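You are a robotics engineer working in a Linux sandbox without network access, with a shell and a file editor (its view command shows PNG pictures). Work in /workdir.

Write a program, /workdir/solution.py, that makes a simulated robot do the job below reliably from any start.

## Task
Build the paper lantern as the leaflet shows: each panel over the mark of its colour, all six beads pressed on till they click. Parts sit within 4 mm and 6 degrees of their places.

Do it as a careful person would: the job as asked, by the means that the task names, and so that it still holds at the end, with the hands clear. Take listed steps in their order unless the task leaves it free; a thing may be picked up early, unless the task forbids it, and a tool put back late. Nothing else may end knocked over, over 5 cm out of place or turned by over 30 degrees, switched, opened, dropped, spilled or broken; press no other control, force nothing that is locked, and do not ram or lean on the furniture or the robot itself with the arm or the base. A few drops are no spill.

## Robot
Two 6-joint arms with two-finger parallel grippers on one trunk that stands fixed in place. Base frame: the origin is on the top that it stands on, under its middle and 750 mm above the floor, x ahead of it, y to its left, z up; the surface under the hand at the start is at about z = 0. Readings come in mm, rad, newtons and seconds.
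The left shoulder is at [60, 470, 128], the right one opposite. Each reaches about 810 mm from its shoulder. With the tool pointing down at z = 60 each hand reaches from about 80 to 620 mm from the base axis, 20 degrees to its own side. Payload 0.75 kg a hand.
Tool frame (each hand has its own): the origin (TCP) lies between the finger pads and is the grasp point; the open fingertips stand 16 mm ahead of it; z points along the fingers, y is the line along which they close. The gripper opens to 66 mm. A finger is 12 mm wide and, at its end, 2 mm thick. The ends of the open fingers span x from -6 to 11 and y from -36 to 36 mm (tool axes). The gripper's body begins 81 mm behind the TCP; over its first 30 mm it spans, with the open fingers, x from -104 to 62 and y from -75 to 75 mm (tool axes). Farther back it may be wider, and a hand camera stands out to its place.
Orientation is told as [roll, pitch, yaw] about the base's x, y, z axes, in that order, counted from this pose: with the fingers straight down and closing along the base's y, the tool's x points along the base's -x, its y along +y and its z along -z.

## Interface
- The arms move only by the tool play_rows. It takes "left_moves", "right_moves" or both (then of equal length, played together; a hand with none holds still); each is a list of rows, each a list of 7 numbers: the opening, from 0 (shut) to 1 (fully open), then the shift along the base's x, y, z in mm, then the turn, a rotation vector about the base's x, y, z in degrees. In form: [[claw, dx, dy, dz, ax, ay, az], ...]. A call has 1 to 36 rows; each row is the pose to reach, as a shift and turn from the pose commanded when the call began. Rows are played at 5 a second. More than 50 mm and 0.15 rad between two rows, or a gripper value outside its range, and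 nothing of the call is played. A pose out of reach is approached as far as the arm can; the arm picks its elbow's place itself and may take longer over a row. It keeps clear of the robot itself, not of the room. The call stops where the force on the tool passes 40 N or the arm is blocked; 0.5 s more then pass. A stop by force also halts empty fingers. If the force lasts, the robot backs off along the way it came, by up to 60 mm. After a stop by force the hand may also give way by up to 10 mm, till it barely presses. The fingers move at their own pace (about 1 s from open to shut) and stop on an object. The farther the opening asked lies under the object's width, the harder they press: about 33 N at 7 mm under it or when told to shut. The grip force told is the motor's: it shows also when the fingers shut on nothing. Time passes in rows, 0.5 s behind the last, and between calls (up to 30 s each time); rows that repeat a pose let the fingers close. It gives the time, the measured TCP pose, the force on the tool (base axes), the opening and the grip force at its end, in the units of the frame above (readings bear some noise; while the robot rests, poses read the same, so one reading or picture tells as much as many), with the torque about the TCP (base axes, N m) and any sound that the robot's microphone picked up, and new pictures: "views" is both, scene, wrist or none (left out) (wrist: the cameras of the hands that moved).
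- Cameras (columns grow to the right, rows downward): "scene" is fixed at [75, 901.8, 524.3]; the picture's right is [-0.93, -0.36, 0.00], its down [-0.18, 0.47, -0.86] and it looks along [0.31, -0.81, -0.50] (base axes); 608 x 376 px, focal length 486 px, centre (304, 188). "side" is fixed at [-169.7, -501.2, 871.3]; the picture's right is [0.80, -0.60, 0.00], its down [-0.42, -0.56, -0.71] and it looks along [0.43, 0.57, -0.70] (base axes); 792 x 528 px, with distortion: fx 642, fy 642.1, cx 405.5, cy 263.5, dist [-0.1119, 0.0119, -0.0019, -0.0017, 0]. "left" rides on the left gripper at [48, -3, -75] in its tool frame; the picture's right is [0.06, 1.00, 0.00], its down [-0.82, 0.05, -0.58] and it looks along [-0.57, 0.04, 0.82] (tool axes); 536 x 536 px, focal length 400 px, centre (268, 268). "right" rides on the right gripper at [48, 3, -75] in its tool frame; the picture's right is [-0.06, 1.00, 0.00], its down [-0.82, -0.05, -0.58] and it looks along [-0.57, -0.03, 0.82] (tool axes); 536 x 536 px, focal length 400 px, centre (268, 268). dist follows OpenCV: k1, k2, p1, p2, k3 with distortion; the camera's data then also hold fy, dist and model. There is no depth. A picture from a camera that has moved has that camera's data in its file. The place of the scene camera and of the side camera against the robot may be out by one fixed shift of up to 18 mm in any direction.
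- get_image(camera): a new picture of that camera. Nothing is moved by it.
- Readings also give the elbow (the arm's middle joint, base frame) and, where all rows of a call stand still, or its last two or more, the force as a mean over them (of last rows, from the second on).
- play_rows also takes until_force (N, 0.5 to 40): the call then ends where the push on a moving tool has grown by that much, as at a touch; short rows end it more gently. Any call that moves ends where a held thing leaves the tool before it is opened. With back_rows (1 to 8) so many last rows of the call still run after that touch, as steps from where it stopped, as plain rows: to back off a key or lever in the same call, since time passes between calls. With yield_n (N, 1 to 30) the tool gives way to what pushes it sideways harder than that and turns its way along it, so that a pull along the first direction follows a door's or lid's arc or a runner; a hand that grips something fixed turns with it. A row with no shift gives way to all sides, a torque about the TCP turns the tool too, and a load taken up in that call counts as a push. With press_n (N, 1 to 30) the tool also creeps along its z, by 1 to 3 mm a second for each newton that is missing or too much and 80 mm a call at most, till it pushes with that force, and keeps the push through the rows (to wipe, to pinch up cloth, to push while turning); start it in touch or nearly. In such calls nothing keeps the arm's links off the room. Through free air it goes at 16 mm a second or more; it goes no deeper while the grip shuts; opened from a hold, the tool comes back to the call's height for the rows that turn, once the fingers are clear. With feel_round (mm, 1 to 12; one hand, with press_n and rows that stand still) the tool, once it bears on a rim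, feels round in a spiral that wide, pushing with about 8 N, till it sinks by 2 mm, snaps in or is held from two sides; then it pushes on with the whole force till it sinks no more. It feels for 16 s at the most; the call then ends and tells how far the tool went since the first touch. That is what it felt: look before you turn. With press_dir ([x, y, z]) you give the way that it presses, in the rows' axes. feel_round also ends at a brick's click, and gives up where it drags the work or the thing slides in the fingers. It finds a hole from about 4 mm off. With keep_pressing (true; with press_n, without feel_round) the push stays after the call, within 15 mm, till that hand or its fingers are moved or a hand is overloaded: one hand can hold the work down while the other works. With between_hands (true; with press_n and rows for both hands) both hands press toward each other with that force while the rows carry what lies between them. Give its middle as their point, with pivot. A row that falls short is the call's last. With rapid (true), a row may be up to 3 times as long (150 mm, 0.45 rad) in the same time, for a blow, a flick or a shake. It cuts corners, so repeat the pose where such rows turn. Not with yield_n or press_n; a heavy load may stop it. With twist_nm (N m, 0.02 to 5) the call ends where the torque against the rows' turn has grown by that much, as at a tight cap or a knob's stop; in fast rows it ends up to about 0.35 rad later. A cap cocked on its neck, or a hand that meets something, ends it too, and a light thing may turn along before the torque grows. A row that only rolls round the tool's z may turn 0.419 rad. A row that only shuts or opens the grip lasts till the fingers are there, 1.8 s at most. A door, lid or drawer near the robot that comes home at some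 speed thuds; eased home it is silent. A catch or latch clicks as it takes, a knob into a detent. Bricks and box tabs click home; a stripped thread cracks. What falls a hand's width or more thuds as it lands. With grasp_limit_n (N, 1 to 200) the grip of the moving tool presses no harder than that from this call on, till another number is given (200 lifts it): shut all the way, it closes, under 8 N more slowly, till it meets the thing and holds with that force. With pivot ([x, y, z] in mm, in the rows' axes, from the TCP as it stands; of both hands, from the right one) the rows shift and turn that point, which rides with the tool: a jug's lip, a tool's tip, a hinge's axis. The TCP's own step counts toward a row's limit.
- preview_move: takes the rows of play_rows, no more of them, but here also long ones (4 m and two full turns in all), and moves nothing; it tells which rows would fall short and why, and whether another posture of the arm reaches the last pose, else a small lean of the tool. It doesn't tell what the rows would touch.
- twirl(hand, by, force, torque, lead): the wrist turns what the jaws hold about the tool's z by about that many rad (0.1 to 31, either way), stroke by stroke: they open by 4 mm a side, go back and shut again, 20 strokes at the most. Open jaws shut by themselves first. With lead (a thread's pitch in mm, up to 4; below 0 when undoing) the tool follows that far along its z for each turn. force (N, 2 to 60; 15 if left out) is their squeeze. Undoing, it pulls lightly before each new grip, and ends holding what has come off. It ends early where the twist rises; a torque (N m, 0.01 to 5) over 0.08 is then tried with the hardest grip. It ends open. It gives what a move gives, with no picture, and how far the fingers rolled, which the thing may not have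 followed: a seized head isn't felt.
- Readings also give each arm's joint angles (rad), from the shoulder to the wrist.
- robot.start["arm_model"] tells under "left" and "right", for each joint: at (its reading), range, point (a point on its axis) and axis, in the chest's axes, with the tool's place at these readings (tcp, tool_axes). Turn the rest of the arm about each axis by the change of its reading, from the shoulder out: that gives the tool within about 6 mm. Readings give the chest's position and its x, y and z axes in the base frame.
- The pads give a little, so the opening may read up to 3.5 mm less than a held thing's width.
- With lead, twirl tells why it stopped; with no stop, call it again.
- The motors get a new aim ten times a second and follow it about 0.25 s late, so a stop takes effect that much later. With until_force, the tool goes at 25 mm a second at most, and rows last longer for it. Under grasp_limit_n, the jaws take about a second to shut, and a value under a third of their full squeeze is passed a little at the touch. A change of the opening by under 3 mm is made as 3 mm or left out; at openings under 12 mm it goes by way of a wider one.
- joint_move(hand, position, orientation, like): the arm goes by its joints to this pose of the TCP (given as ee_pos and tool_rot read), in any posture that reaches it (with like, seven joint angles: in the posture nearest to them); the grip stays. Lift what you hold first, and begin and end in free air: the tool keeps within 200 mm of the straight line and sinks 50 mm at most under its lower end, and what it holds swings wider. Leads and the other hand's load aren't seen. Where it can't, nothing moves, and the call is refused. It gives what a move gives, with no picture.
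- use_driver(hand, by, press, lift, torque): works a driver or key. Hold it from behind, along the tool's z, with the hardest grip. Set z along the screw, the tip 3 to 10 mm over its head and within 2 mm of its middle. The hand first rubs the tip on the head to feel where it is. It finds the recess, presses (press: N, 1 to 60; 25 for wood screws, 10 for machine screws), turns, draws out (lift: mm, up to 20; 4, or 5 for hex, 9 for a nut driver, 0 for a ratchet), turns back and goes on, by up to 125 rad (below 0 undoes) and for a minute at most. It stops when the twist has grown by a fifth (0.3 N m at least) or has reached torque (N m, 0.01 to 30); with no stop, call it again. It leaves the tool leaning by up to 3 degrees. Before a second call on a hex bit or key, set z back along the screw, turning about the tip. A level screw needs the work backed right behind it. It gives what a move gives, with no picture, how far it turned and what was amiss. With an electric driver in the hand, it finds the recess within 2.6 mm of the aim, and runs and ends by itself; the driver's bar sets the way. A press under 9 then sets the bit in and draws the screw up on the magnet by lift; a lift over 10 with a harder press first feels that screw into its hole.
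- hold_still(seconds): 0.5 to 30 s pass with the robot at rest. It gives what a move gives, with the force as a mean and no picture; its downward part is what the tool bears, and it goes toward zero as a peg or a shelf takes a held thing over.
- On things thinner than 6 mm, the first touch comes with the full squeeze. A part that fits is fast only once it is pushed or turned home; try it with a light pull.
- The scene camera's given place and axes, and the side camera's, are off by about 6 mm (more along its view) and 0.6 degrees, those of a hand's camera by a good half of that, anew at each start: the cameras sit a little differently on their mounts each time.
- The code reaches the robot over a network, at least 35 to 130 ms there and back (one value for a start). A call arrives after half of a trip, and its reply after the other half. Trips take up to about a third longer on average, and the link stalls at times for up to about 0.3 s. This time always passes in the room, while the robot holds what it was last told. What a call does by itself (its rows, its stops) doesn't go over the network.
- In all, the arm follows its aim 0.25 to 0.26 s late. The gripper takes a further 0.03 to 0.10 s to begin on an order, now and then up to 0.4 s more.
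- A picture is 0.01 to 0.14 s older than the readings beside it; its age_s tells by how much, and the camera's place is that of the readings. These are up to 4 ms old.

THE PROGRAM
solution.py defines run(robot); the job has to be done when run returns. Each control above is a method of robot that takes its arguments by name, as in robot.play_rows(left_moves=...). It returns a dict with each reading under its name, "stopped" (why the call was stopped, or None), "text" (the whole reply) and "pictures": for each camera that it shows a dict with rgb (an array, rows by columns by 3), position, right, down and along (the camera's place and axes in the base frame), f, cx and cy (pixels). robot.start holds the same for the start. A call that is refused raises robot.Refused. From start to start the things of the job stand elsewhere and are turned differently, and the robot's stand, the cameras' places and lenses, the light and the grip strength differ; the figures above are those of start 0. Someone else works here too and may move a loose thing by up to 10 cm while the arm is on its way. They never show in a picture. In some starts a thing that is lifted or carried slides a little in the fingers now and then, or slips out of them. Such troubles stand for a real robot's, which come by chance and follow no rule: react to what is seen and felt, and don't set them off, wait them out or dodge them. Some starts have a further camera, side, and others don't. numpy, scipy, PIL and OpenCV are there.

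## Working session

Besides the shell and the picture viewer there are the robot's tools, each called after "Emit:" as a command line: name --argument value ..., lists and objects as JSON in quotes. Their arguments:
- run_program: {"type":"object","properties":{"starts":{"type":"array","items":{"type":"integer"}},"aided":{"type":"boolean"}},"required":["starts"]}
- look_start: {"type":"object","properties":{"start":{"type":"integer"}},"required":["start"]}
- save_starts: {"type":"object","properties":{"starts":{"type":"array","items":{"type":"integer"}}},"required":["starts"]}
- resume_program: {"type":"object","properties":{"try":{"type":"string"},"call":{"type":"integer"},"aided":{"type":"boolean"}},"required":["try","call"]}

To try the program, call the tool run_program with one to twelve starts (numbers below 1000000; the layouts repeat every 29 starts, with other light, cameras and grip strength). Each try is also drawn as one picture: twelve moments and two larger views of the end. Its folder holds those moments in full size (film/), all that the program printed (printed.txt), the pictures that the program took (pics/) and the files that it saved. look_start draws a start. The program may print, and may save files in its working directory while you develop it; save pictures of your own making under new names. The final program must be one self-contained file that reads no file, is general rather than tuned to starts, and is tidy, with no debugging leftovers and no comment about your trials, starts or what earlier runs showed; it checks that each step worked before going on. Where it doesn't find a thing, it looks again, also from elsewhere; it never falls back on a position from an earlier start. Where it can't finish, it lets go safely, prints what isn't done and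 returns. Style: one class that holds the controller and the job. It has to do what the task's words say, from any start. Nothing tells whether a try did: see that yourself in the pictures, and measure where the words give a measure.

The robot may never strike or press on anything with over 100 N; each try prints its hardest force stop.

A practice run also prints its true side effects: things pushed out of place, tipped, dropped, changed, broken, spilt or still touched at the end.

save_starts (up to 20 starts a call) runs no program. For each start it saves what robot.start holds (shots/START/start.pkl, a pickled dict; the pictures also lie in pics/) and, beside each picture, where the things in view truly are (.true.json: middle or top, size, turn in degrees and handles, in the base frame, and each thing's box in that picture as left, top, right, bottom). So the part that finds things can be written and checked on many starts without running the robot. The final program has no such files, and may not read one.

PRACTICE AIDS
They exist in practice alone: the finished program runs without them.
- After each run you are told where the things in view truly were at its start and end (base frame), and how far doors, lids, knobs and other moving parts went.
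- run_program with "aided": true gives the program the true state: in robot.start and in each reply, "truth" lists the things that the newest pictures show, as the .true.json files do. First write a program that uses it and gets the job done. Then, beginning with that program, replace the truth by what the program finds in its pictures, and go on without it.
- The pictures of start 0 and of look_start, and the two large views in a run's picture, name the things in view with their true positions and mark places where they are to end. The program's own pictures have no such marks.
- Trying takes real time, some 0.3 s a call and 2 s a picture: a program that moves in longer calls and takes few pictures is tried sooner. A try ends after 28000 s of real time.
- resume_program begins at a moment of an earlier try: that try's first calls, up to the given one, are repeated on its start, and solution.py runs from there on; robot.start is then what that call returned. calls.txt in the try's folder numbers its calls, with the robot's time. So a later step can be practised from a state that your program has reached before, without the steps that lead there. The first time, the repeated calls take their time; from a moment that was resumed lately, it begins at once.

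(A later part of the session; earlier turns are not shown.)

```bash
cd /workdir; cat src/a_head.py src/b_vision.py
```

```text
"""Builds the paper lantern: posts, candle, roof, beads, then the red, yellow and green panels."""
import functools
import itertools
from types import SimpleNamespace as Record

import cv2
import numpy as np
from scipy.sparse.csgraph import dijkstra
from scipy.spatial import ConvexHull
from scipy.spatial.distance import cdist
from scipy.spatial.transform import Rotation

JOINTS = [0, 1, 3, 4, 5, 6]
UP = np.array([0.0, 0.0, 1.0])
OPENING = 66.0
BAND = np.array([4.0, 10.0, 8.0, 3.5, 3.5, 4.0]) / 1000    # half the dead band of each joint, rad
REACH = np.array([400.0, 450.0, 400.0, 200.0, 250.0, 120.0])    # about how far each joint swings the hand, mm / rad
STIFFNESS = np.array([43.0, 265.0, 227.0, 10.4, 37.0, 10.4]) * 1000    # of each joint, N mm / rad
FINGER = np.array([(7.5, -0.5, 17), (7.5, 3.5, 17), (-7, -0.5, 17), (19, 22, -30), (17, 70, -45),
                   (-15, 70, -55), (-33, 4, -55)])    # what hides the hand camera's view
AREAS = {"left": (250, 900), "middle": (20, 250), "right": (-900, 20)}    # strips of the table, by y

# The kit, in mm. A part's frame has its origin under its middle; a hexagon has a corner on x.
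BASE_TOP = 32.0
POST_CIRCLE = 82.0
SLOT_APOTHEM = 71.0
ROOF_THICK = 8.0
BOARD_TOP = 8.0
HOLE_FLOOR = 8.0
POST_SHOULDER = 143.5

# For each kind: its width in the grip, the fingers' gap around it, the height of its middle, the height
# over its seat at which the seat takes it, and the height up to which the way down is narrow.
KINDS = {"post": Record(width=12.0, spread=34.0, middle=82.0, engage=24.0, above=44.0),
         "candle": Record(width=37.8, spread=54.0, middle=24.0, engage=8.0, above=90.0),
         "roof": Record(width=26.0, spread=48.0, middle=8.0, engage=20.5, above=45.0),
         "bead": Record(width=17.8, spread=30.0, middle=9.0, engage=12.5, above=40.0),
         "panel": Record(width=12.0, spread=26.0, middle=76.0, engage=138.0, above=0.0)}
ALL_ROUND = np.radians(np.arange(0, 360, 15))

# Colour weights that are higher inside a feature than around it.
TINT = {"red": (1.0, -0.6, -0.4), "yellow": (0.3, 0.7, -0.8), "green": (-0.6, 1.0, -0.2),
        "gold": (0.55, 0.1, -1.0), "dark": (-0.4, -0.3, -0.3), "any": (0.0, 0.0, 0.0)}


# ---------------------------------------------------------------- geometry

def pose(rot=None, pos=(0, 0, 0)):
    out = np.eye(4)
    out[:3, 3] = pos
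    if rot is not None:
        out[:3, :3] = rot
    return out


def rotation(vector):
    return cv2.Rodrigues(np.asarray(vector, float))[0]


def rotvec(rot):
    return Rotation.from_matrix(rot[:3, :3]).as_rotvec()


def yawed(angle, pos=(0, 0, 0)):
    return pose(rotation(UP * angle), pos)


def yaw_of(frame):
    return np.arctan2(frame[1, 0], frame[0, 0])


def inverse(frame):
    return pose(frame[:3, :3].T, -frame[:3, :3].T @ frame[:3, 3])


def apply(frame, points):
    return np.asarray(points, float) @ frame[:3, :3].T + frame[:3, 3]


def shifted(frame, shift):
    return pose(frame[:3, :3], frame[:3, 3] + shift)


def raised(frame, height):
    return shifted(frame, UP * height)


def backed(frame, distance):
    """The tool's pose drawn back along its fingers."""
    return shifted(frame, -distance * frame[:3, 2])


def nudged(frame, step):
    """The frame turned about its own origin by step[:3] and shifted by step[3:]."""
    return pose(rotation(step[:3]) @ frame[:3, :3], frame[:3, 3] + step[3:])


def gap(start, end):
    """The step that nudges start into end."""
    return np.r_[rotvec(end[:3, :3] @ start[:3, :3].T), end[:3, 3] - start[:3, 3]]


def apart(first, second):
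    return np.linalg.norm(first[:3, 3] - second[:3, 3])


def unit(vectors):
    return vectors / np.maximum(np.linalg.norm(vectors, axis=-1, keepdims=True), 1e-9)


def wrap(angle, period=2 * np.pi):
    return (angle + period / 2) % period - period / 2


def level(angle):
    return np.array([np.cos(angle), np.sin(angle), 0.0])


def tool_pose(pos, heading, lean=0.0, roll=0.0):
    """Fingers down, then leaning out along the heading; at roll 0 the camera is behind them."""
    rot = rotation(UP * heading) @ rotation([0, -lean, 0]) @ np.diag([-1.0, 1.0, -1.0])
    return pose(rot @ rotation(UP * roll), pos)


def pointing(axis, pos):
    """The frame at pos that is tipped the shortest way for its z to lie along the axis."""
    hinge = np.cross(UP, axis) + (1e-9, 0, 0)
    return pose(rotation(unit(hinge) * np.arctan2(np.linalg.norm(hinge), axis[2])), pos)


def tilt_of(frame):
    return np.degrees(np.arccos(np.clip(frame[2, 2], -1, 1)))


def lever(point, origin):
    """Maps a (turn, shift) step about origin to the same step about point."""
    out = np.eye(6)
    out[3:, :3] = np.cross(np.eye(3), point - origin).T
    return out


# ---------------------------------------------------------------- shapes
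# A shape is a list of convex pieces, each a cloud of points in the part's frame.

def turned(*profile):
    """A solid of revolution with these (radius, height) corners."""
    spokes = np.array([level(a) for a in np.arange(48) * np.pi / 24])
    return np.vstack([radius * spokes + height * UP for radius, height in profile])


def block(half_x, half_y, low, high):
    return np.array(list(itertools.product((-half_x, half_x), (-half_y, half_y), (low, high))), float)


def hexagon(apothem, low, high):
    return np.array([apothem / np.cos(np.pi / 6) * level(k * np.pi / 3) + z * UP
                     for k in range(6) for z in (low, high)])


SHAPES = {
    "base": [hexagon(85, 0, BASE_TOP), turned((24.2, BASE_TOP), (24.2, 40))],
    "post": [turned((4.2, 0), (6, 2), (6, 143.5)), turned((3, 143.5), (3, 160), (1.2, 164))],
    "cup": [turned((11, 0), (11, 20))],
    "candle": [turned((18, 0), (19, 0.9), (19.1, 48.1), (18.2, 49.6)),
               turned((2.1, 46), (4, 52.4), (3.8, 57.8), (0.7, 68))],
    "roof": [hexagon(84.8, 0, ROOF_THICK), turned((13, 20), (13, 39), (8, 44))],
    "bead": [turned((7.5, 0), (8.6, 2.4), (8.9, 6), (8.9, 9), (8.7, 12.2), (7.5, 15.2), (5.5, 17.2), (3, 18.5),
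                    (0.5, 19))],
    "panel": [block(2.5, 30.5, 0, 138), block(6, 28, 138, 152)],
    "rack": [block(9, 36, 0, 25)],
    "board": [block(155, 110, 0, BOARD_TOP)],
    "foot": [turned((105, 0), (105, 12)), turned((68, 12), (68, 90)), turned((55, 90), (55, 190))]}
LOOSE = (1.0, 1.0, 1.0, 99, 99, 99)


def distance(shape, frame, points):
    """How far each point is from the round or boxed bounds of the shape's pieces."""
    local, nearest = apply(inverse(frame), points), np.inf
    for piece in shape:
        low, high = piece.min(0), piece.max(0)
        outside = np.maximum(local - high, low - local)
        if len(piece) > 8:
            outside[..., 0] = np.linalg.norm(local[..., :2], axis=-1) - high[0]
            outside = outside[..., ::2]
        nearest = np.minimum(nearest, np.linalg.norm(np.maximum(outside, 0), axis=-1)
                             + np.minimum(outside.max(-1), 0))
    return nearest


@functools.lru_cache
def hand_balls(opening):
    """Balls (x, y, z, radius) in the tool frame that fill the hand."""
    balls = [(52, 0, -80, 15), (30, 0, -82, 12), (-40, 0, -122, 20), (-64, 0, -117, 26), (-83, 0, -110, 26)]
    balls += [(0, 0, z, 31) for z in range(-110, -215, -25)]
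    balls += [(x, y, -80, 13) for x in (-6, 6) for y in np.linspace(-64, 64, 9)]
    for z, half_width, thick in ((14.5, 6.5, 3), (10, 8, 5), (4, 10, 7.5), (-4, 13, 11), (-15, 17, 16),
                                 (-28, 22, 21), (-43, 28, 26), (-58, 22, 22)):
        radius = thick / 2
        balls += [(k * (half_width - radius), side * (opening / 2 + radius), z, radius)
                  for k in (-1, 0, 1) for side in (-1, 1)]
    return np.array(balls, float)


def placed_balls(balls, frame):
    return np.c_[apply(frame, balls[:, :3]), balls[:, 3]]


def skin(shape):
    """Small balls all over a shape."""
    points = np.vstack([np.linspace(first, second, int(np.linalg.norm(second - first) / 12) + 2)
                        for piece in shape
                        for first, second in itertools.combinations(piece[::6 if len(piece) > 12 else 1], 2)])
    cells = np.unique(np.floor(points / 13), axis=0, return_index=True)[1]
    return np.c_[points[cells], np.full(len(cells), 1.0)]


SKINS = {kind: skin(SHAPES[kind]) for kind in ("post", "candle", "roof", "bead", "panel")}
PLANES = {kind: [np.unique(ConvexHull(piece[::4 if len(piece) > 12 else 1]).equations.round(3), axis=0)
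                 for piece in shape] for kind, shape in SHAPES.items()}
BOUNDS = {kind: (UP * shape[-1][:, 2].max() / 2,
                 np.linalg.norm(np.vstack(shape) - UP * shape[-1][:, 2].max() / 2, axis=1).max() + 1)
          for kind, shape in SHAPES.items()}


def covered(kind, frame, eye, points):
    """Which points a part hides from an eye."""
    eye, points = apply(inverse(frame), eye), apply(inverse(frame), points)
    rays = points - eye - 2.5 * unit(points - eye)
    hidden = np.zeros(len(points), bool)
    for planes in PLANES[kind]:
        rate = rays @ planes[:, :3].T + 1e-9
        cross = (0.6 - planes[:, 3] - planes[:, :3] @ eye) / rate
        hidden |= np.where(rate < 0, cross, 0).max(1) < np.where(rate > 0, cross, 1).min(1).clip(max=1)
    return hidden

# ---------------------------------------------------------------- edge models
# A model is an array with one row a point: place, outward normal, normal of its face, tint.

def edge_points(places, outward, face, tint):
    places = np.asarray(places, float)
    return np.hstack([places] + [np.broadcast_to(part, places.shape)
                                 for part in (outward, face, TINT[tint])])


def placed(model, frame):
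    rot = frame[:3, :3].T
    return np.hstack([apply(frame, model[:, :3]), model[:, 3:6] @ rot, model[:, 6:9] @ rot,
                      model[:, 9:]])


def circle_edge(centre, radius, count, tint, outward=1, face=UP):
    spokes = np.array([level(a) for a in np.arange(count) * 2 * np.pi / count])
    return edge_points(centre + radius * spokes, outward * spokes, face, tint)


def box_edge(centre, along, across, corner, tint, spacing=5.0):
    """The outline of a rectangle with the two half sides given, leaving out its corners."""
    face = unit(np.cross(along, across))
    sides = []
    for side, other in ((along, across), (across, along)):
        half = max(np.linalg.norm(side) - corner, 0.0)
        steps = np.linspace(-half, half, int(2 * half / spacing) + 2)[:, None] * unit(np.array(side))
        for sign in (1, -1):
            out = sign * np.array(other, float)
            sides.append(edge_points(centre + steps + out, unit(out), face, tint))
    return np.vstack(sides)


def hexagon_edge(height):
    rim = [(84.9, y, height) for y in np.linspace(-42, 42, 12)]
    return edge_points(rim, (1, 0, 0), UP, "any")


def outline(shape, eye, spacing=3.0, tint="any"):
    """The model of the outline that a shape shows to an eye."""
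    ahead = unit(shape[0].mean(0) - eye)
    across = np.linalg.svd(ahead[None])[2][1:]

    def flat(points):
        return (1000 * (points - eye) @ across.T / ((points - eye) @ ahead)[:, None]).astype(np.float32)

    rims = [piece[cv2.convexHull(flat(piece), returnPoints=False)[:, 0]] for piece in shape]
    parts = []
    for k, rim in enumerate(rims):
        sides = np.roll(rim, -1, axis=0) - rim
        ends = np.cumsum(np.linalg.norm(np.cross(sides, unit(rim - eye)), axis=1) + 1e-9)
        steps = np.arange(spacing / 2, ends[-1], spacing)
        side = np.searchsorted(ends, steps)
        share = 1 - (ends[side] - steps) / np.diff(np.r_[0, ends])[side]
        places = rim[side] + sides[side] * share[:, None]
        face = unit(eye - places)
        outward = unit(np.cross(sides[side], face))
        outward *= np.sign(((places - rim.mean(0)) * outward).sum(1))[:, None]
        shown = np.ones(len(places), bool)
        for other in rims[:k] + rims[k + 1:]:
            shown &= ~within(flat(other), flat(places + 0.5 * outward))
        parts.append(edge_points(places, outward, face, tint)[shown])
    return np.vstack(parts)


def within(polygon, points, margin=0.0):
    """Which points lie in a convex polygon, or within the margin of it."""
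    sides = np.roll(polygon, -1, axis=0) - polygon
    inward = unit(sides[:, ::-1] * (1, -1))
    inward *= np.sign(((polygon.mean(0) - polygon) * inward).sum(1))[:, None]
    return (points @ inward.T - (polygon * inward).sum(1) >= -margin).all(1)


def post_model(eye):
    return outline(SHAPES["post"], eye, 1.5)


def bead_model(eye):
    return outline(SHAPES["bead"], eye, 1.0, "gold")


def candle_model(eye):
    flame = outline(SHAPES["candle"][1:], eye, 1.5, "gold")
    return np.vstack([outline(SHAPES["candle"][:1], eye, 2.5), flame[(flame[:, 2] > 50) | (eye[2] > 90)],
                      circle_edge(49.6 * UP, 15.8, 30, "dark")])


def panel_model(colour, eye):
    """The outline, the top of the tab and the frame that is printed on the faces."""
    ink = "green" if colour == "red" else "red"
    face = (np.sign(eye[0]) * 2.5, 0, 69.5)
    frame = [box_edge(face, (0, np.sign(eye[0]) * (26 + side), 0), (0, 0, 55 + side), 3, ink, 6) for side in (1, -1)]
    frame[1][:, 3:6] *= -1
    return np.vstack([outline(SHAPES["panel"], eye, 4), box_edge(151.8 * UP, (5.8, 0, 0), (0, 27.8, 0), 2, "any", 3),
                      *frame])


def side_angle(side):
    return np.pi / 6 + side * np.pi / 3


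def base_marks(colours):
    return np.vstack([placed(box_edge((53, 0, BASE_TOP), (8.15, 0, 0), (0, 22.2, 0), 5, colour),
                             yawed(side_angle(side))) for side, colour in enumerate(colours)])


@functools.lru_cache
def base_model(colours):
    parts = [base_marks(colours), circle_edge((0, 0, 39.6), 24.2, 36, "yellow")]
    for side, colour in enumerate(colours):
        wall = [box_edge((85.2, 0, 19.8), (0, 25.3, 0), (0, 0, 7.45), 3, colour),
                box_edge((72.3, 0, BASE_TOP), (5.55, 0, 0), (0, 31.25, 0), 4, "dark", 7),
                hexagon_edge(BASE_TOP)]
        parts.append(placed(np.vstack(wall), yawed(side_angle(side))))
        parts.append(circle_edge(POST_CIRCLE * level(side * np.pi / 3) + BASE_TOP * UP, 7.9, 16, "dark"))
    return np.vstack(parts)


def frame_model(colours, posts, eye):
    """The base with the posts that stand in it at these poses."""
    shown = [placed(outline(SHAPES["post"], apply(inverse(post), eye), 5), post) for post in posts]
    return np.vstack([base_model(tuple(colours))] + [model[model[:, 2] > BASE_TOP + 2] for model in shown])


def roof_circles():
    return np.vstack([circle_edge(ROOF_THICK * UP, 53.7, 48, "yellow"),
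                      circle_edge(ROOF_THICK * UP, 45.7, 48, "yellow", -1)])


def roof_model():
    parts = [roof_circles()]
    for side in range(6):
        wall = [box_edge((SLOT_APOTHEM, 0, ROOF_THICK), (4.35, 0, 0), (0, 31.3, 0), 3, "dark", 5),
                hexagon_edge(ROOF_THICK)]
        parts.append(placed(np.vstack(wall), yawed(side_angle(side))))
        parts.append(circle_edge(POST_CIRCLE * level(side * np.pi / 3) + ROOF_THICK * UP, 3.5, 8, "dark"))
    return np.vstack(parts)


MODELS = {"post": post_model, "candle": candle_model, "bead": bead_model, "roof": roof_model(),
          "board": box_edge(BOARD_TOP * UP, (155, 0, 0), (0, 110, 0), 14, "any", 8)}


# ---------------------------------------------------------------- pictures
# A view is a dict: rgb, soft (smoothed), cam (the camera's pose), f, middle (pixel), hand, q.

def project(view, points):
    local = apply(inverse(view["cam"]), points)
    return local[..., :2] / np.maximum(local[..., 2:], 1e-3) * view["f"] + view["middle"]


def sight(view, pixels):
    """Unit lines of sight through these pixels."""
    flat = (np.asarray(pixels, float) - view["middle"]) / view["f"]
    return unit(np.concatenate([flat, np.ones_like(flat[..., :1])], -1) @ view["cam"][:3, :3].T)


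def on_level(view, pixels, height):
    rays, eye = sight(view, pixels), view["cam"][:3, 3]
    return eye + rays * (height - eye[2]) / np.minimum(rays[..., 2:], -1e-3)


def sample(image, pixels):
    pixels = pixels.astype(np.float32)
    return cv2.remap(image, pixels[..., 0], pixels[..., 1], cv2.INTER_LINEAR,
                     borderMode=cv2.BORDER_REPLICATE)


def in_sight(view, pixels):
    """Which pixels lie in the picture and clear of the fingers."""
    columns, rows = np.moveaxis(np.clip(pixels + 0.5, 0, np.array(view["free"].shape[::-1]) - 1).astype(int), -1, 0)
    return view["free"][rows, columns] > 0


def find_edges(view, model, reach):
    """Looks across each visible model point for its edge, up to reach pixels away.

    Gives the points that were looked for, the edges' normals in the picture, how far along these
    the edges lie, and which were found."""
    facing = (unit(view["cam"][:3, 3] - model[:, :3]) * model[:, 6:9]).sum(1) > 0.22
    model = model[facing & in_sight(view, project(view, model[:, :3]))]
    if not len(model):
        return np.zeros((0, 3)), np.zeros((0, 2)), np.zeros(0), np.zeros(0, bool)
    points, tint = model[:, :3], model[:, 9:]
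    pixels = project(view, points)
    along = unit(project(view, points + 0.1 * np.cross(model[:, 6:9], model[:, 3:6])) - pixels)
    normal = along[:, ::-1] * (1, -1)
    normal *= np.sign(((project(view, points + 0.1 * model[:, 3:6]) - pixels) * normal).sum(1))[:, None]
    steps = np.arange(-reach - 1.5, reach + 1.6, 0.5)
    across = pixels[:, None] + steps[:, None] * normal[:, None]
    profile = sum(sample(view["soft"], across + k * along[:, None]) for k in (-1, 0, 1)) / 3
    change = profile[:, :-2] - profile[:, 2:]
    slope = np.where(tint.any(1)[:, None], (change * tint[:, None]).sum(2),
                     0.6 * np.linalg.norm(change, axis=2))
    steps = steps[1:-1]
    best = (slope * np.exp(-0.5 * (steps / reach) ** 2))[:, 1:-1].argmax(1) + 1
    before, peak, after = (slope[np.arange(len(best)), best + k] for k in (-1, 0, 1))
    offset = steps[best] + 0.5 * np.clip(0.5 * (before - after)
                                         / np.minimum(before - 2 * peak + after, -1e-6), -1, 1)
    return points, normal, offset, (peak > 4) & (peak >= before) & (peak >= after)


def fit_pose(views, shape, frame, reaches, slack, hidden=None):
    """Fits a part's pose to the edges in the views, each of which may be a little off the others.

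    slack says how far each of turn and shift may be from the pose given; hidden(view, points) marks
    covered points. Gives the pose, the share and the number of points that fit, and the information."""
    first, drifts = frame, np.zeros((len(views), 2))
    play = [0.5 * view["f"] / np.linalg.norm(view["cam"][:3, 3] - frame[:3, 3]) for view in views]
    prior = np.diag(1 / np.square(np.r_[slack, np.repeat(play, 2) * (1 if len(views) > 1 else 1e-3)]))
    for reach in reaches:
        rows, offsets, looked = [], [], 0
        for k, view in enumerate(views):
            model = seen_from(view, shape, frame)
            if hidden:
                model = model[~hidden(view, model[:, :3])]
            points, normal, offset, found = find_edges({**view, "middle": view["middle"] + drifts[k]},
                                                       model, reach)
            looked += len(points)
            points, normal = points[found], normal[found]
            local = apply(inverse(view["cam"]), points)
            pull = np.c_[normal, -(normal * local[:, :2]).sum(1) / local[:, 2]] * view["f"] / local[:, 2:]
            pull = pull @ view["cam"][:3, :3].T
            rows.append(np.c_[np.cross(points - frame[:3, 3], pull), pull,
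                              np.kron(np.eye(len(views))[k], normal)])
            offsets.append(offset[found])
        rows, offsets, step = np.vstack(rows), np.concatenate(offsets), np.zeros(len(prior))
        for scale in (reach, reach / 2, reach / 4, reach / 5, reach / 5):
            weight = 1 / (1 + ((offsets - rows @ step) / scale) ** 2) / max(1.0, reach / 2) ** 2
            information = rows.T @ (rows * weight[:, None])
            step = np.linalg.solve(information + prior, rows.T @ (weight * offsets)
                                   - prior @ np.r_[gap(first, frame), drifts.ravel()])
        frame, drifts = nudged(frame, step[:6]), drifts + step[6:].reshape(-1, 2)
    good = np.exp(-np.square((offsets - rows @ step) / 0.9)).sum()
    return Record(frame=frame, share=good / max(looked, 1), good=good, information=information[:6, :6])


def edge_maps(view):
    """For eight directions, how surely an edge runs across that direction near each pixel."""
    if "edges" not in view:
        dx, dy = (cv2.Sobel(view["soft"], -1, *order, scale=1 / 8) for order in ((1, 0), (0, 1)))
        maps = []
        for x, y, _ in map(level, np.arange(8) * np.pi / 8):
            rise = np.linalg.norm(x * dx + y * dy, axis=2) - 2 * np.linalg.norm(y * dx - x * dy, axis=2)
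            maps.append(cv2.dilate(np.clip(rise / 10, 0, 1).astype(np.float32), np.ones((3, 3))))
        view["edges"] = np.where(view["free"] > 0, np.array(maps), np.nan)
    return view["edges"]


def seen_from(view, shape, frame):
    """The model in its place; shape is a model, or gives one for an eye in the part's frame."""
    return placed(shape(apply(inverse(frame), view["cam"][:3, 3])) if callable(shape) else shape, frame)


def match(views, shape, frame, shifts):
    """How well the views show a model's edges at each of these small shifts from a pose."""
    scores = []
    for view in views:
        model = seen_from(view, shape, frame)
        points = model[:, :3]
        along = project(view, points + 0.1 * np.cross(model[:, 6:9], model[:, 3:6])) - project(view, points)
        bins = np.round(np.arctan2(along[:, 0], -along[:, 1]) * 8 / np.pi).astype(int) % 8
        maps = edge_maps(view)
        pixels = np.clip(project(view, points + shifts[:, None]) + 0.5, 0, maps.shape[1] - 1).astype(int)
        found = maps[bins, pixels[..., 1], pixels[..., 0]]
        scores.append((np.nansum(found, 1), np.isfinite(found).sum(1), np.full(len(shifts), len(points))))
    total, seen, count = np.sum(scores, 0)
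    return total / np.maximum(seen, 0.6 * count)


def scan(views, shape, frame, extent, step=2.0):
    """The poses within the (x, y) extent of a pose at which a shape matches, the best first."""
    tile = np.arange(-20, 20, step)
    tile = np.array([(x, y, 0) for x in tile for y in tile])
    found = []
    for x, y in itertools.product(*(np.arange(-reach + 20, reach + 20, 40) for reach in extent)):
        middle = shifted(frame, (x, y, 0))
        scores = match(views, shape, middle, tile)
        for _ in range(2):
            best = scores.argmax()
            found.append((scores[best], shifted(middle, tile[best])))
            scores[np.linalg.norm(tile - tile[best], axis=1) < 14] = 0
    return sorted(found, key=lambda item: -item[0])


def colour_masks(view):
    hue, saturation, value = cv2.split(cv2.cvtColor(view["soft"] / 255, cv2.COLOR_RGB2HSV))
    return {"yellow": (hue > 42) & (hue < 75) & (saturation > 0.3) & (value > 0.55),
            "green": (hue > 100) & (hue < 175) & (saturation > 0.22) & (value > 0.3),
            "red": (np.abs(wrap(hue, 360)) < 16) & (saturation > 0.45) & (value > 0.55)}


def find_base(view):
    """Guesses at the base's pose and its marks' colours from patches of the marks' size."""
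    patches = []
    for colour, mask in colour_masks(view).items():
        mask = cv2.morphologyEx(mask.astype(np.uint8), cv2.MORPH_OPEN, np.ones((3, 3)))
        for outline in cv2.findContours(mask, cv2.RETR_LIST, cv2.CHAIN_APPROX_NONE)[0]:
            flat = on_level(view, outline[:, 0], BASE_TOP)[:, :2].astype(np.float32)
            centre, size, turn = cv2.minAreaRect(flat)
            if 30 < max(size) < 56 and 10 < min(size) < 24:
                patches.append((colour, np.array(centre), np.radians(turn + 90 * (size[0] > size[1]))))
    guesses = []
    for (_, centre, across), flip in itertools.product(patches, (0, np.pi)):
        marks = np.array([53 * level(across + flip + k * np.pi / 3)[:2] for k in range(6)])
        pairs = [(k, patch) for k in range(6) for patch in patches
                 if np.linalg.norm(centre - marks[0] + marks[k] - patch[1]) < 14]
        colours = {k % 3: patch[0] for k, patch in pairs}
        if len(set(colours.values())) == 2 and len(colours) == 2:
            colours[3 - sum(colours)] = ({"red", "yellow", "green"} - set(colours.values())).pop()
        if len(pairs) >= 3 and len(set(colours.values())) == 3:
            middle = np.mean([patch[1] - marks[k] for k, patch in pairs], 0)
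            guesses.append((len(pairs), yawed(across + flip - np.pi / 6, (*middle, 0)),
                            tuple(colours[k % 3] for k in range(6))))
    return [guess[1:] for guess in sorted(guesses, key=lambda guess: -guess[0])[:3]]


def find_roof(view, middle, extent):
    """Guesses at the roof's pose: its circles give the place, its slots the turn."""
    guesses = []
    for _, frame in scan([view], roof_circles()[::2], pose(None, middle), extent, 2.5)[:3]:
        turns = [frame @ yawed(angle) for angle in np.radians(np.arange(0, 60, 2))]
        guesses.append(max(turns, key=lambda turn: match([view], roof_model(), turn, np.zeros((1, 3)))[0]))
    return guesses


def find_panels(views, middle, extent):
    """Guesses at the poses and colours of upright panels, from the tops of their tabs."""
    top = box_edge(152 * UP, (6, 0, 0), (0, 28, 0), 2, "any", 6)
    found = [item for turn in np.radians(np.arange(0, 180, 5)) for item in scan(views, top, yawed(turn, middle), extent)]
    masks, guesses = [colour_masks(view) for view in views], []
    for _, frame in sorted(found, key=lambda item: -item[0])[:120]:
        places = apply(frame, [(0, y, 152) for y in range(-24, 25, 6)])
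        shares = {colour: np.mean([sample(mask[colour].astype(np.float32), project(view, places)[None])
                                   for view, mask in zip(views, masks)]) for colour in masks[0]}
        colour = max(shares, key=shares.get)
        if shares[colour] > 0.3 and all(apart(frame, guess[0]) > 8 for guess in guesses):
            guesses.append((frame, colour))
    return guesses[:14]


def likeness(view, kind):
    """How much each pixel has the gold of a bead or the white of the candle."""
    hue, saturation, value = cv2.split(cv2.cvtColor(view["soft"] / 255, cv2.COLOR_RGB2HSV))
    if kind == "bead":
        return (np.clip((saturation - 0.55) / 0.25, 0, 1) * np.clip((value - 0.2) / 0.2, 0, 1)
                * (np.abs(hue - 40) < 20)).astype(np.float32)
    return np.clip((0.3 - saturation) / 0.12, 0, 1) * np.clip((value - 0.55) / 0.3, 0, 1)


def spots(views, kind, middle, extent, radius, hidden):
    """Places level with middle that have the kind's colour over the radius and not around, the best first."""
    grid = np.stack(np.meshgrid(*(np.arange(-reach, reach, radius / 6) for reach in extent), [0]), -1)
    grid = grid[:, :, 0] + middle
    spread = np.hypot(*np.mgrid[-12:13, -12:13])
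    scores = []
    for view in views:
        pixels = project(view, grid)
        shown = in_sight(view, pixels)
        shown[shown] = ~hidden(view, grid[shown])
        shown, means = shown.astype(np.float32), []
        for ring in (spread < 5.5, (spread > 8.5) & (spread < 12)):
            total, weight = (cv2.filter2D(layer, -1, (ring / ring.sum()).astype(np.float32))
                             for layer in (sample(likeness(view, kind), pixels) * shown, shown))
            means.append(np.where(weight > 0.5, total / np.maximum(weight, 0.5), np.nan))
        scores.append(means[0] - means[1])
    score = np.nansum(scores, 0) / (np.isfinite(scores).sum(0) + 0.3)
    peaks = (score == cv2.dilate(score, np.ones((13, 13)))) & (score > 0.15)
    return sorted(zip(score[peaks], grid[peaks]), key=lambda spot: -spot[0])


def hole_evidence(views, frame):
    """From -1 to 1: whether a bead's hole is dark in the views that should show it."""
    votes = []
    for view in views:
        if unit(frame[:3, 3] - view["cam"][:3, 3]) @ frame[:3, 2] > 0.45:
            places = np.vstack([UP, circle_edge((0, 0, 0), 6, 12, "any")[:, :3]])
            red = sample(view["soft"], project(view, apply(frame, places))[None])[0, :, 0]
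            votes.append(np.clip((0.55 - red[0] / np.median(red[1:])) / 0.15, -1, 1))
    return np.mean(votes) if votes else 0.0


def meeting(views, kind, spot, radius):
    """Where the lines of sight to a patch of the kind's colour near the spot meet."""
    normal = np.diag([1e-3, 1e-3, 0.03])
    pull = normal @ spot
    for view in views:
        found = spots([view], kind, spot, (4 * radius, 4 * radius), radius, lambda _, grid: grid[:, 2] < 0)
        for _, place in [item for item in found if np.linalg.norm(item[1] - spot) < 1.7 * radius][:1]:
            ray = unit(place - view["cam"][:3, 3])
            across = np.eye(3) - np.outer(ray, ray)
            normal, pull = normal + across, pull + across @ place
    return np.linalg.solve(normal, pull)


def tipped_axes(*tilts):
    """Up, and for each (tilt, count) so many directions all round at that tilt."""
    return [UP] + [np.cos(tilt) * UP + np.sin(tilt) * level(k * 2 * np.pi / count)
                   for tilt, count in tilts for k in range(count)]
```

```bash
cd /workdir; cat src/c_control.py
```

```text
class Lost(RuntimeError):
    pass


class LanternBuilder:
    """The controller and the job. A RuntimeError says that the step under way has failed."""

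    def __init__(self, robot):
        self.robot, self.reply = robot, robot.start
        chest = np.array(robot.start["chest position"], float)
        self.arms = []
        for name in ("left", "right"):
            model = robot.start["arm_model"][name]
            zero = np.array(model["at"])[JOINTS]
            self.arms.append(Record(
                name=name, zero=zero, q=zero, limits=np.array(model["range"])[JOINTS],
                axes=unit(np.array(model["axis"])[JOINTS]), points=np.array(model["point"])[JOINTS] + chest,
                home=pose(Rotation.from_matrix(np.transpose(model["tool_axes"])).as_matrix(),
                          model["tcp"] + chest),
                # What calibration finds: joint offsets and the stand's and the camera's true places.
                offsets=np.zeros(6), stand=np.eye(4), mount=np.eye(4), lens=None,
                # The command differs from the posture by a sag and by a lead within the dead band.
                command=zero, sag=np.zeros(6), lead=np.zeros(6),
                claw=1.0, opening=OPENING, held=None, hold=None))
        self.left, self.right = self.arms
        self.read(robot.start)
        self.parts = [self.new_part("foot", pose(None, self.shoulder(arm) * (1, 1, 0))) for arm in self.arms]
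        self.base, self.roof, self.board, self.colours = None, None, None, None
        self.marks, self.sightings = [], []
        self.random = np.random.default_rng(0)
        self.floors = dict.fromkeys(AREAS, 175.0)

    @staticmethod
    def new_part(kind, frame, colour=None):
        """A part; once it is built in, seat is its pose on the base."""
        return Record(kind=kind, shape=SHAPES[kind], frame=frame, colour=colour, seat=None, mark=None)

    def add_part(self, kind, frame, colour=None):
        self.parts.append(self.new_part(kind, frame, colour))
        return self.parts[-1]

    def other(self, arm):
        return self.right if arm is self.left else self.left

    def loose(self, kind):
        return [part for part in self.parts if part.kind == kind and part.seat is None]

    def seated(self, kind):
        return [part for part in self.parts if part.kind == kind and part.seat is not None]

    def forget(self, parts):
        self.parts = [part for part in self.parts if not any(part is other for other in parts)]

    # ------------------------------------------------------------ kinematics

    @staticmethod
    def chain(arm, q):
        """The tool's pose as the motors tell it, its Jacobian and the joints' places."""
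        rot, shift = np.eye(3), np.zeros(3)
        axes, points = np.zeros((6, 3)), np.zeros((6, 3))
        for k, (axis, point, angle) in enumerate(zip(arm.axes, arm.points, q - arm.zero)):
            axes[k], points[k] = rot @ axis, rot @ point + shift
            rot = rot @ rotation(axis * angle)
            shift = points[k] - rot @ point
        frame = pose(rot, shift) @ arm.home
        return frame, np.vstack([axes.T, np.cross(axes, frame[:3, 3] - points).T]), points

    def solve(self, arm, target, q):
        """The joint angles near q that read as this pose, or None."""
        for _ in range(25):
            frame, jacobian, _ = self.chain(arm, q)
            error = gap(frame, target) * (200, 200, 200, 1, 1, 1)
            if np.abs(error).max() < 0.01:
                return q
            jacobian[:3] *= 200
            step = np.linalg.solve(jacobian.T @ jacobian + 4 * np.eye(6), jacobian.T @ error)
            q = q + step * min(1.0, 0.5 / np.abs(step).max())
        return None

    def tool(self, arm, q=None):
        """Where the tool truly is."""
        return arm.stand @ self.chain(arm, (arm.q if q is None else q) + arm.offsets)[0]

    def camera(self, arm, q=None):
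        return self.tool(arm, q) @ arm.lens @ arm.mount

    @staticmethod
    def shoulder(arm):
        return arm.points[1]

    def bearing(self, arm, pos):
        away = pos[:2] - self.shoulder(arm)[:2]
        return np.arctan2(away[1], away[0])

    def posture(self, arm, target, near=None, spare=1.0):
        """Joint angles that truly put the tool at the target, with some spare to all limits."""
        wrist = target[:3, 3] - 200 * target[:3, 2]
        if np.linalg.norm(wrist - self.shoulder(arm)) > 602 - 10 * spare:
            return None
        if near is None:
            near = np.array([self.bearing(arm, wrist) * arm.axes[0, 2], 0.0, 1.6, 0.0, 1.5, 0.0])
            near[5] = rotvec(inverse(self.chain(arm, near)[0]) @ target)[2]
            near[5] *= np.sign(arm.axes[5] @ arm.home[:3, 2])
        q = self.solve(arm, inverse(arm.stand) @ target, near + arm.offsets)
        if q is None:
            return None
        q = q - arm.offsets
        q[5] = wrap(q[5])
        room = np.minimum(q - arm.limits[:, 0], arm.limits[:, 1] - q).min()
        return q if min(room, q[4] - 0.25, q[2] - 0.25) > 0.02 + 0.08 * spare else None

    def line(self, arm, target, start=None, step=12.0):
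        """Postures along the straight way to the target, or None if it leaves the arm's reach."""
        q = arm.q if start is None else start
        first = self.tool(arm, q)
        way = gap(first, target)
        count = int(max(np.linalg.norm(way[3:]), np.linalg.norm(way[:3]) * 250) / step) + 1
        path = []
        for k in range(1, count + 1):
            before, q = q, self.posture(arm, nudged(first, way * k / count), q, spare=0.0)
            if q is None or np.abs(q - before).max() > 1.0:
                return None
            path.append(q)
        return path

    def swing(self, arm, start, end, step=34.0):
        """Postures along the straight way in joint space."""
        frames = [self.chain(arm, q)[0] for q in np.linspace(start, end, 6)]
        speeds = np.array([gap(a, b) for a, b in zip(frames, frames[1:])]) * 5
        length = max(np.linalg.norm(speeds[:, 3:], axis=1).max(),
                     np.linalg.norm(speeds[:, :3], axis=1).max() * 320)
        return list(np.linspace(start, end, int(length / step) + 2)[1:])

    # ------------------------------------------------------------ keeping clear

    def balls(self, arm, q, opening=None, loaded=True):
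        """Balls that fill the hand, what it holds and the forearm."""
        frame, _, joints = self.chain(arm, q + arm.offsets)
        balls = hand_balls(round(arm.opening if opening is None else opening))
        if loaded and arm.held:
            balls = np.vstack([balls, placed_balls(SKINS[arm.held.kind], arm.hold)])
        forearm = np.c_[np.linspace(joints[4], joints[2], 8), np.full(8, 30.0)]
        return placed_balls(np.vstack([placed_balls(balls, frame), forearm]), arm.stand)

    def room(self, arm, balls, ignore=()):
        """Each ball's distance from the table, the room, the parts and the other arm."""
        points, (x, y, z) = balls[:, :3], balls[:, :3].T
        free = np.minimum(z, np.maximum(520 - x, 0.7 * (z - 150 - np.maximum(x - 520, 0))))
        free = np.minimum(free, np.maximum(y + 300, z - 120))
        low, high = points.min(0) - 220, points.max(0) + 220
        for part in self.parts:
            near = (low < part.frame[:3, 3]).all() and (part.frame[:3, 3] < high).all()
            if near and not any(part is other for other in (*ignore, self.left.held, self.right.held)):
                free = np.minimum(free, distance(part.shape, part.frame, points))
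        other = self.other(arm)
        theirs = self.balls(other, other.q, loaded=not any(other.held is part for part in ignore))
        theirs = theirs[((low + 120 < theirs[:, :3]) & (theirs[:, :3] < high - 120)).all(1)]
        if len(theirs):
            free = np.minimum(free, (cdist(points, theirs[:, :3]) - theirs[:, 3]).min(1))
        return free - balls[:, 3]

    def headroom(self, balls):
        """Each ball's distance from the space in which unknown things may stand."""
        _, y, z, radius = balls.T
        free = np.min([np.maximum(np.maximum(low - y, y - high), z - self.floors[area])
                       for area, (low, high) in AREAS.items()], 0)
        if self.base:
            free = np.maximum(free, 120 - np.linalg.norm(balls[:, :2] - self.base.frame[:2, 3], axis=1))
        return free - radius

    def clearances(self, arm, q):
        balls = self.balls(arm, q)
        return np.array([self.room(arm, balls).min(), self.headroom(balls).min()])

    def vias(self, arm, frames, count):
        """Postures above two poses, and so many more at random around them."""
        steps = [(UP * lift - pull * level(self.bearing(arm, frame[:3, 3])), frame)
                 for frame in frames for lift, pull in itertools.product((40, 100, 170, 240), (0, 80))]
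        for k in range(count):
            frame, turn = frames[k % 2], gap(frames[k % 2], frames[1 - k % 2]) * (1, 1, 1, 0, 0, 0)
            shift = self.random.uniform((-120, -120, 10), (120, 120, 280)) * self.random.uniform(0.2, 1)
            steps.append((shift, nudged(frame, turn * max(self.random.uniform(-1, 1), 0))))
        return [q for q in (self.posture(arm, shifted(frame, shift), spare=0.3) for shift, frame in steps)
                if q is not None]

    def route(self, arm, target, least=8.0, effort=4):
        """A clear way to the target, or None. The room that is asked for grows away from its ends."""
        end = self.posture(arm, target)
        if end is None or self.clearances(arm, end).min() < least:
            return None
        ends = [(self.tool(arm, q), self.clearances(arm, q) - 2) for q in (arm.q, end)]

        def is_clear(q):
            tool = self.tool(arm, q)
            need = np.min([room + np.array([slope, 0.4]) * apart(tool, frame) for frame, room in ends], 0)
            return (self.clearances(arm, q) >= np.minimum(need, margin)).all()

        def is_free(first, second):
            path = self.swing(arm, first, second, 16.0)[:-1]
            return all(map(is_clear, path[2::4] + path[::4] + path[1::2]))

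        for count, margin, slope in ((None, 20, 0.25), (0, 20, 0.25), (60, 16, 0.15), (200, 10, 0.05))[:effort]:
            vias = [] if count is None else self.vias(arm, [frame for frame, _ in ends], count)
            nodes = np.array([arm.q, end] + list(filter(is_clear, vias)))
            costs, checked = cdist(nodes * REACH, nodes * REACH) + 40, set()
            for _ in range(300):
                before = dijkstra(costs, indices=1, return_predecessors=True)[1]
                if before[0] < 0:
                    break
                edges = [(0, before[0])]
                while edges[-1][1] != 1:
                    edges.append((edges[-1][1], before[edges[-1][1]]))
                for edge in (edge for edge in edges if edge not in checked):
                    checked.add(edge)
                    if not is_free(*nodes[list(edge)]):
                        costs[edge] = costs[edge[::-1]] = 0
                        break
                else:
                    return [q for a, b in edges for q in self.swing(arm, nodes[a], nodes[b]) + [nodes[b]]][:-1]
        return None

    # ------------------------------------------------------------ motion

    def read(self, reply):
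        self.reply = reply
        for arm in self.arms:
            rot = Rotation.from_euler("xyz", reply[arm.name + "_tool_rot"]).as_matrix()
            frame = pose(rot @ np.diag([-1.0, 1.0, -1.0]), reply[arm.name + "_ee_pos"])
            angles = np.array(reply[arm.name + "_joint angles"])[JOINTS]
            q = self.solve(arm, frame, angles)
            arm.q, arm.opening = angles if q is None else q, reply[arm.name + "_opening"]
            if arm.held:
                arm.held.frame = self.tool(arm) @ arm.hold

    def send(self, arm, commands, **options):
        """Plays joint commands as rows; False if the robot stopped them."""
        for k in range(0, len(commands), 36):
            first, batch = self.chain(arm, arm.command)[0], commands[k:k + 36]
            steps = [gap(first, self.chain(arm, q)[0]) for q in batch]
            rows = [[arm.claw, *step[3:].tolist(), *np.degrees(step[:3]).tolist()] for step in steps]
            self.read(self.robot.play_rows(**{arm.name + "_moves": rows}, **options))
            arm.command = batch[-1]
            if self.reply["stopped"]:
                arm.command, arm.lead = arm.q + arm.sag, np.zeros(6)
                return False
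        return True

    def follow(self, arm, path, touching=False, **options):
        """Takes the arm through these postures, leading each joint by its dead band."""
        before, commands = arm.q, []
        for q in path:
            arm.lead = np.clip(arm.lead + 6 * (q - before), -BAND, BAND)
            commands.append(q + arm.sag + arm.lead)
            before = q
        commands = self.swing(arm, arm.command, commands[0], 42.0) + commands[1:] + commands[-1:]
        done = self.send(arm, commands, **options)
        if done and not touching:
            self.take_up_slack(arm)
        return done

    @staticmethod
    def take_up_slack(arm):
        arm.lead = np.clip(arm.command - arm.q - arm.sag, -BAND, BAND)
        arm.sag = arm.command - arm.q - arm.lead

    def go(self, arm, target):
        path = self.route(arm, target)
        if path is None:
            raise RuntimeError("no clear way")
        if not self.follow(arm, path):
            raise RuntimeError(f"stopped on the way: {self.reply['stopped']}")

    def slide(self, arm, target, step=12.0, **options):
        """Moves straight to the target."""
        path = self.line(arm, target, step=step)
        if path is None:
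            raise RuntimeError("out of reach")
        return self.follow(arm, path, **options)

    def settle(self, arm, target, way, point=(0, 0, 0), within=0.6, tries=7):
        """Comes to the target along the way, again and again till the tool's point is on that line."""
        goal = self.posture(arm, target, arm.q, spare=0.0)
        back = self.posture(arm, shifted(target, -12 * way), arm.q, spare=0.0)
        if goal is None or back is None:
            raise RuntimeError("out of reach")
        back = back - goal
        back = np.where(back < 0, -1, 1) * np.maximum(np.abs(back), 2.5 * BAND)
        command = goal + arm.sag - np.sign(back) * BAND
        for attempt in range(tries):
            self.send(arm, self.swing(arm, arm.command, command + back)
                      + [command + back * share for share in (1, 0.5, 0, 0)])
            error = apply(self.tool(arm), point) - apply(target, point)
            turn = np.linalg.norm(gap(self.tool(arm), target)[:3])
            miss = max(np.linalg.norm(np.cross(error, way)), abs(error @ way) / 3, 50 * turn)
            if miss < within * (1 + 0.12 * attempt):
                break
            command = command + (0.6 if attempt else 0.9) * np.clip(goal - arm.q, -0.03, 0.03)
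        arm.lead = -np.sign(back) * BAND
        arm.sag = arm.command - arm.q - arm.lead
        return miss

    def grip(self, arm, width, **options):
        """Sets the fingers to this width and gives the opening that they came to."""
        arm.claw = float(np.clip(width / OPENING, 0, 1))
        self.send(arm, [arm.command] * 3, **options)
        return arm.opening

    # ------------------------------------------------------------ looking

    def look(self, arm):
        picture = self.robot.get_image(camera=arm.name)["pictures"][arm.name]
        axes = np.c_[picture["right"], picture["down"], picture["along"]]
        frame = pose(Rotation.from_matrix(axes).as_matrix(), picture["position"])
        if arm.lens is None:
            arm.lens = inverse(self.chain(arm, arm.q)[0]) @ frame
        q = self.solve(arm, frame @ inverse(arm.lens), arm.q)
        if q is not None:
            arm.q = q
        view = {"arm": arm, "q": arm.q, "cam": self.camera(arm), "f": picture["f"],
                "middle": np.array([picture["cx"], picture["cy"]]) - 0.5,
                "soft": cv2.GaussianBlur(np.asarray(picture["rgb"], np.float32), (0, 0), 0.7)}
        view["free"] = np.zeros(view["soft"].shape[:2], np.uint8)
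        view["free"][3:-3, 3:-3] = 1
        for side in (1, -1):
            finger = apply(self.tool(arm), (FINGER + (0, arm.opening / 2, 0)) * (1, side, 1))
            cv2.fillConvexPoly(view["free"], cv2.convexHull(project(view, finger).astype(np.int32)), 0)
        return view

    @staticmethod
    def viewpoint(arm, target, distance, heading, slant, roll=0.0, rise=0.12):
        """The tool's pose from which the camera sees the target slant rad off the vertical."""
        ray = unit(arm.lens[:3, 2] - rise * arm.lens[:3, 1])
        frame = tool_pose((0, 0, 0), heading, slant - np.arccos(ray[2]))
        frame[:3, :3] = rotation(frame[:3, :3] @ ray * roll) @ frame[:3, :3]
        return shifted(frame, target - apply(frame, arm.lens[:3, 3] + ray * distance))

    def look_at(self, arm, target, distance, turn, slant, roll=0.0, rise=0.12):
        """A view of the target from about there (degrees; turn counts from the arm's bearing), or None."""
        target = np.asarray(target, float)
        heading = self.bearing(arm, target)
        for further, share, flatter in itertools.product((1, 1.25, 1.6, 0.8), (1, 0.5, 0), (0, 15, -15, 30, 45)):
            path = self.route(arm, self.viewpoint(arm, target, distance * further,
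                                                  heading + np.radians(turn * share),
                                                  np.radians(slant + flatter), np.radians(roll), rise), 16.0, 3)
            if path is not None:
                if not self.follow(arm, path + path[-1:]):
                    raise RuntimeError(f"stopped on the way: {self.reply['stopped']}")
                return self.look(arm)
        return None

    def hidden(self, view, points, but=None):
        """Which points the known parts hide in this view."""
        eye, hidden = view["cam"][:3, 3], np.zeros(len(points), bool)
        rays = unit(points - eye)
        for part in self.parts:
            centre, reach = BOUNDS[part.kind]
            near = np.linalg.norm(np.cross(apply(part.frame, centre) - eye, rays), axis=1) < reach
            if part is not but and near.any():
                hidden[near] |= covered(part.kind, part.frame, eye, points[near])
        return hidden

    def see(self, arm, target, *looks):
        """Those of the views that can be had."""
        return [view for view in (self.look_at(arm, target, *look) for look in looks) if view]

    def fit(self, part, views, frame=None, reaches=(7, 4, 2), slack=(0.02, 0.02, 0.02, 9, 9, 3), model=None):
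        """Fits a part's pose to views, leaving out what other parts hide."""
        return fit_pose(views, self.model_of(part) if model is None else model,
                        part.frame if frame is None else frame, reaches, slack,
                        functools.partial(self.hidden, but=part))

    def model_of(self, part):
        if part.kind == "panel":
            return functools.partial(panel_model, part.colour)
        if part.kind == "base":
            return functools.partial(frame_model, self.colours, [post.seat for post in self.seated("post")])
        return MODELS[part.kind]

    # ------------------------------------------------------------ calibration

    def calibrate(self):
        """Fits joint offsets, stands, camera mounts and the landmarks' poses to all sightings."""
        spread = np.r_[np.radians([0.4, 0.5, 0.5, 3, 3, 0.3]), np.radians([0.3, 0.3, 0.1]), 1, 1, 2,
                       np.radians([0.4, 0.4, 0.4]), 4, 4, 4]
        prior = 1 / np.concatenate([spread, spread] + [mark.slack for mark in self.marks]) ** 2
        for _ in range(4):
            state = [np.r_[arm.offsets, gap(np.eye(4), arm.stand), gap(np.eye(4), arm.mount)]
                     for arm in self.arms]
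            normal, pull = np.diag(prior), -prior * np.r_[state[0], state[1], np.zeros(len(prior) - 36)]
            for arm, q, mark, seen, covariance in self.sightings:
                camera = self.camera(arm, q)
                measured = camera @ seen
                spin = np.kron(np.eye(2), camera[:3, :3])
                tool, jacobian, _ = self.chain(arm, q + arm.offsets)
                rows = np.zeros((6, len(prior)))
                first, place = 0 if arm is self.left else 18, measured[:3, 3]
                rows[:, first:first + 18] = np.hstack([lever(place, tool[:3, 3]) @ jacobian,
                                                       lever(place, np.zeros(3)),
                                                       lever(place, camera[:3, 3]) @ spin])
                rows[:, 36 + 6 * mark:42 + 6 * mark] = -np.eye(6)
                error = gap(measured, self.marks[mark].frame)
                weight = np.linalg.inv(spin @ covariance @ spin.T + np.diag([1e-6] * 3 + [0.12] * 3))
                weight /= 1 + error @ weight @ error / 40
                normal += rows.T @ weight @ rows
                pull += rows.T @ weight @ error
            step = np.linalg.solve(normal, pull)
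            for arm, change in zip(self.arms, step[:36].reshape(2, 18)):
                arm.offsets = arm.offsets + change[:6]
                arm.stand = nudged(arm.stand, change[6:12])
                arm.mount = nudged(arm.mount, change[12:])
            for mark, change in zip(self.marks, step[36:].reshape(-1, 6)):
                mark.frame = nudged(mark.frame, change)

    def add_sighting(self, view, part, fit):
        """Calibrates with one more view of a part; a part that has moved is a new landmark."""
        known = sum(sighting[0] is view["arm"] for sighting in self.sightings)
        moved = np.linalg.norm(gap(part.frame, fit.frame) * (80, 80, 80, 1, 1, 1))
        if part.mark is None or moved > (45 if known < 2 else 15 if known < 5 else 8):
            part.mark = len(self.marks)
            if part is self.base:
                self.marks.append(Record(frame=yawed(yaw_of(fit.frame), fit.frame[:3, 3] * (1, 1, 0)),
                                         slack=(1e-5, 1e-5, 1, 99, 99, 1e-3)))
            else:
                self.marks.append(Record(frame=fit.frame, slack=(0.05, 0.05, 1, 99, 99, 20)))
        spin = np.kron(np.eye(2), view["cam"][:3, :3])
        covariance = spin.T @ np.linalg.inv(fit.information + 1e-6 * np.eye(6)) @ spin
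        self.sightings.append((view["arm"], view["q"], part.mark, inverse(view["cam"]) @ fit.frame, covariance))
        self.calibrate()
        part.frame = self.marks[part.mark].frame
        for other in self.parts:
            if other.seat is not None:
                other.frame = self.base.frame @ other.seat

    def sight_base(self, view):
        """Whether this view shows the base; if so, it is added to the sightings."""
        guesses = [(self.base.frame, self.colours)] if self.base else []
        for frame, colours in itertools.chain(guesses, find_base(view)):
            frame = self.fit(self.base, [view], frame, (10, 6, 4), LOOSE, base_marks(colours)).frame
            fit = self.fit(self.base, [view], frame, (3, 2), LOOSE, base_model(colours))
            if fit.share > 0.45 and fit.good > 100:
                if not self.base:
                    self.base, self.colours = self.add_part("base", fit.frame), colours
                fit.frame = min((fit.frame @ yawed(k * np.pi / 3) for k in range(6) if colours[k] == self.colours[0]),
                                key=lambda turn: abs(gap(turn, self.base.frame)[2]))
                self.add_sighting(view, self.base, fit)
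                return True
        return False

    def sight_roof(self, view, middle):
        """Whether this view shows the loose roof; if so, it is added to the sightings."""
        for search in (False, True) if self.roof else (True,):
            for frame in find_roof(view, middle, (120, 160)) if search else [self.roof.frame]:
                frame = self.fit(self.roof, [view], frame, (10, 6, 4), LOOSE, roof_model()[96:]).frame
                fit = self.fit(self.roof, [view], frame, (3, 2), LOOSE, roof_model())
                if fit.share > 0.45 and fit.good > 100:
                    self.roof = self.roof or self.add_part("roof", fit.frame)
                    fit.frame = min((fit.frame @ yawed(k * np.pi / 3) for k in range(6)),
                                    key=lambda turn: abs(gap(turn, self.roof.frame)[2]))
                    self.add_sighting(view, self.roof, fit)
                    return True
        return False
```

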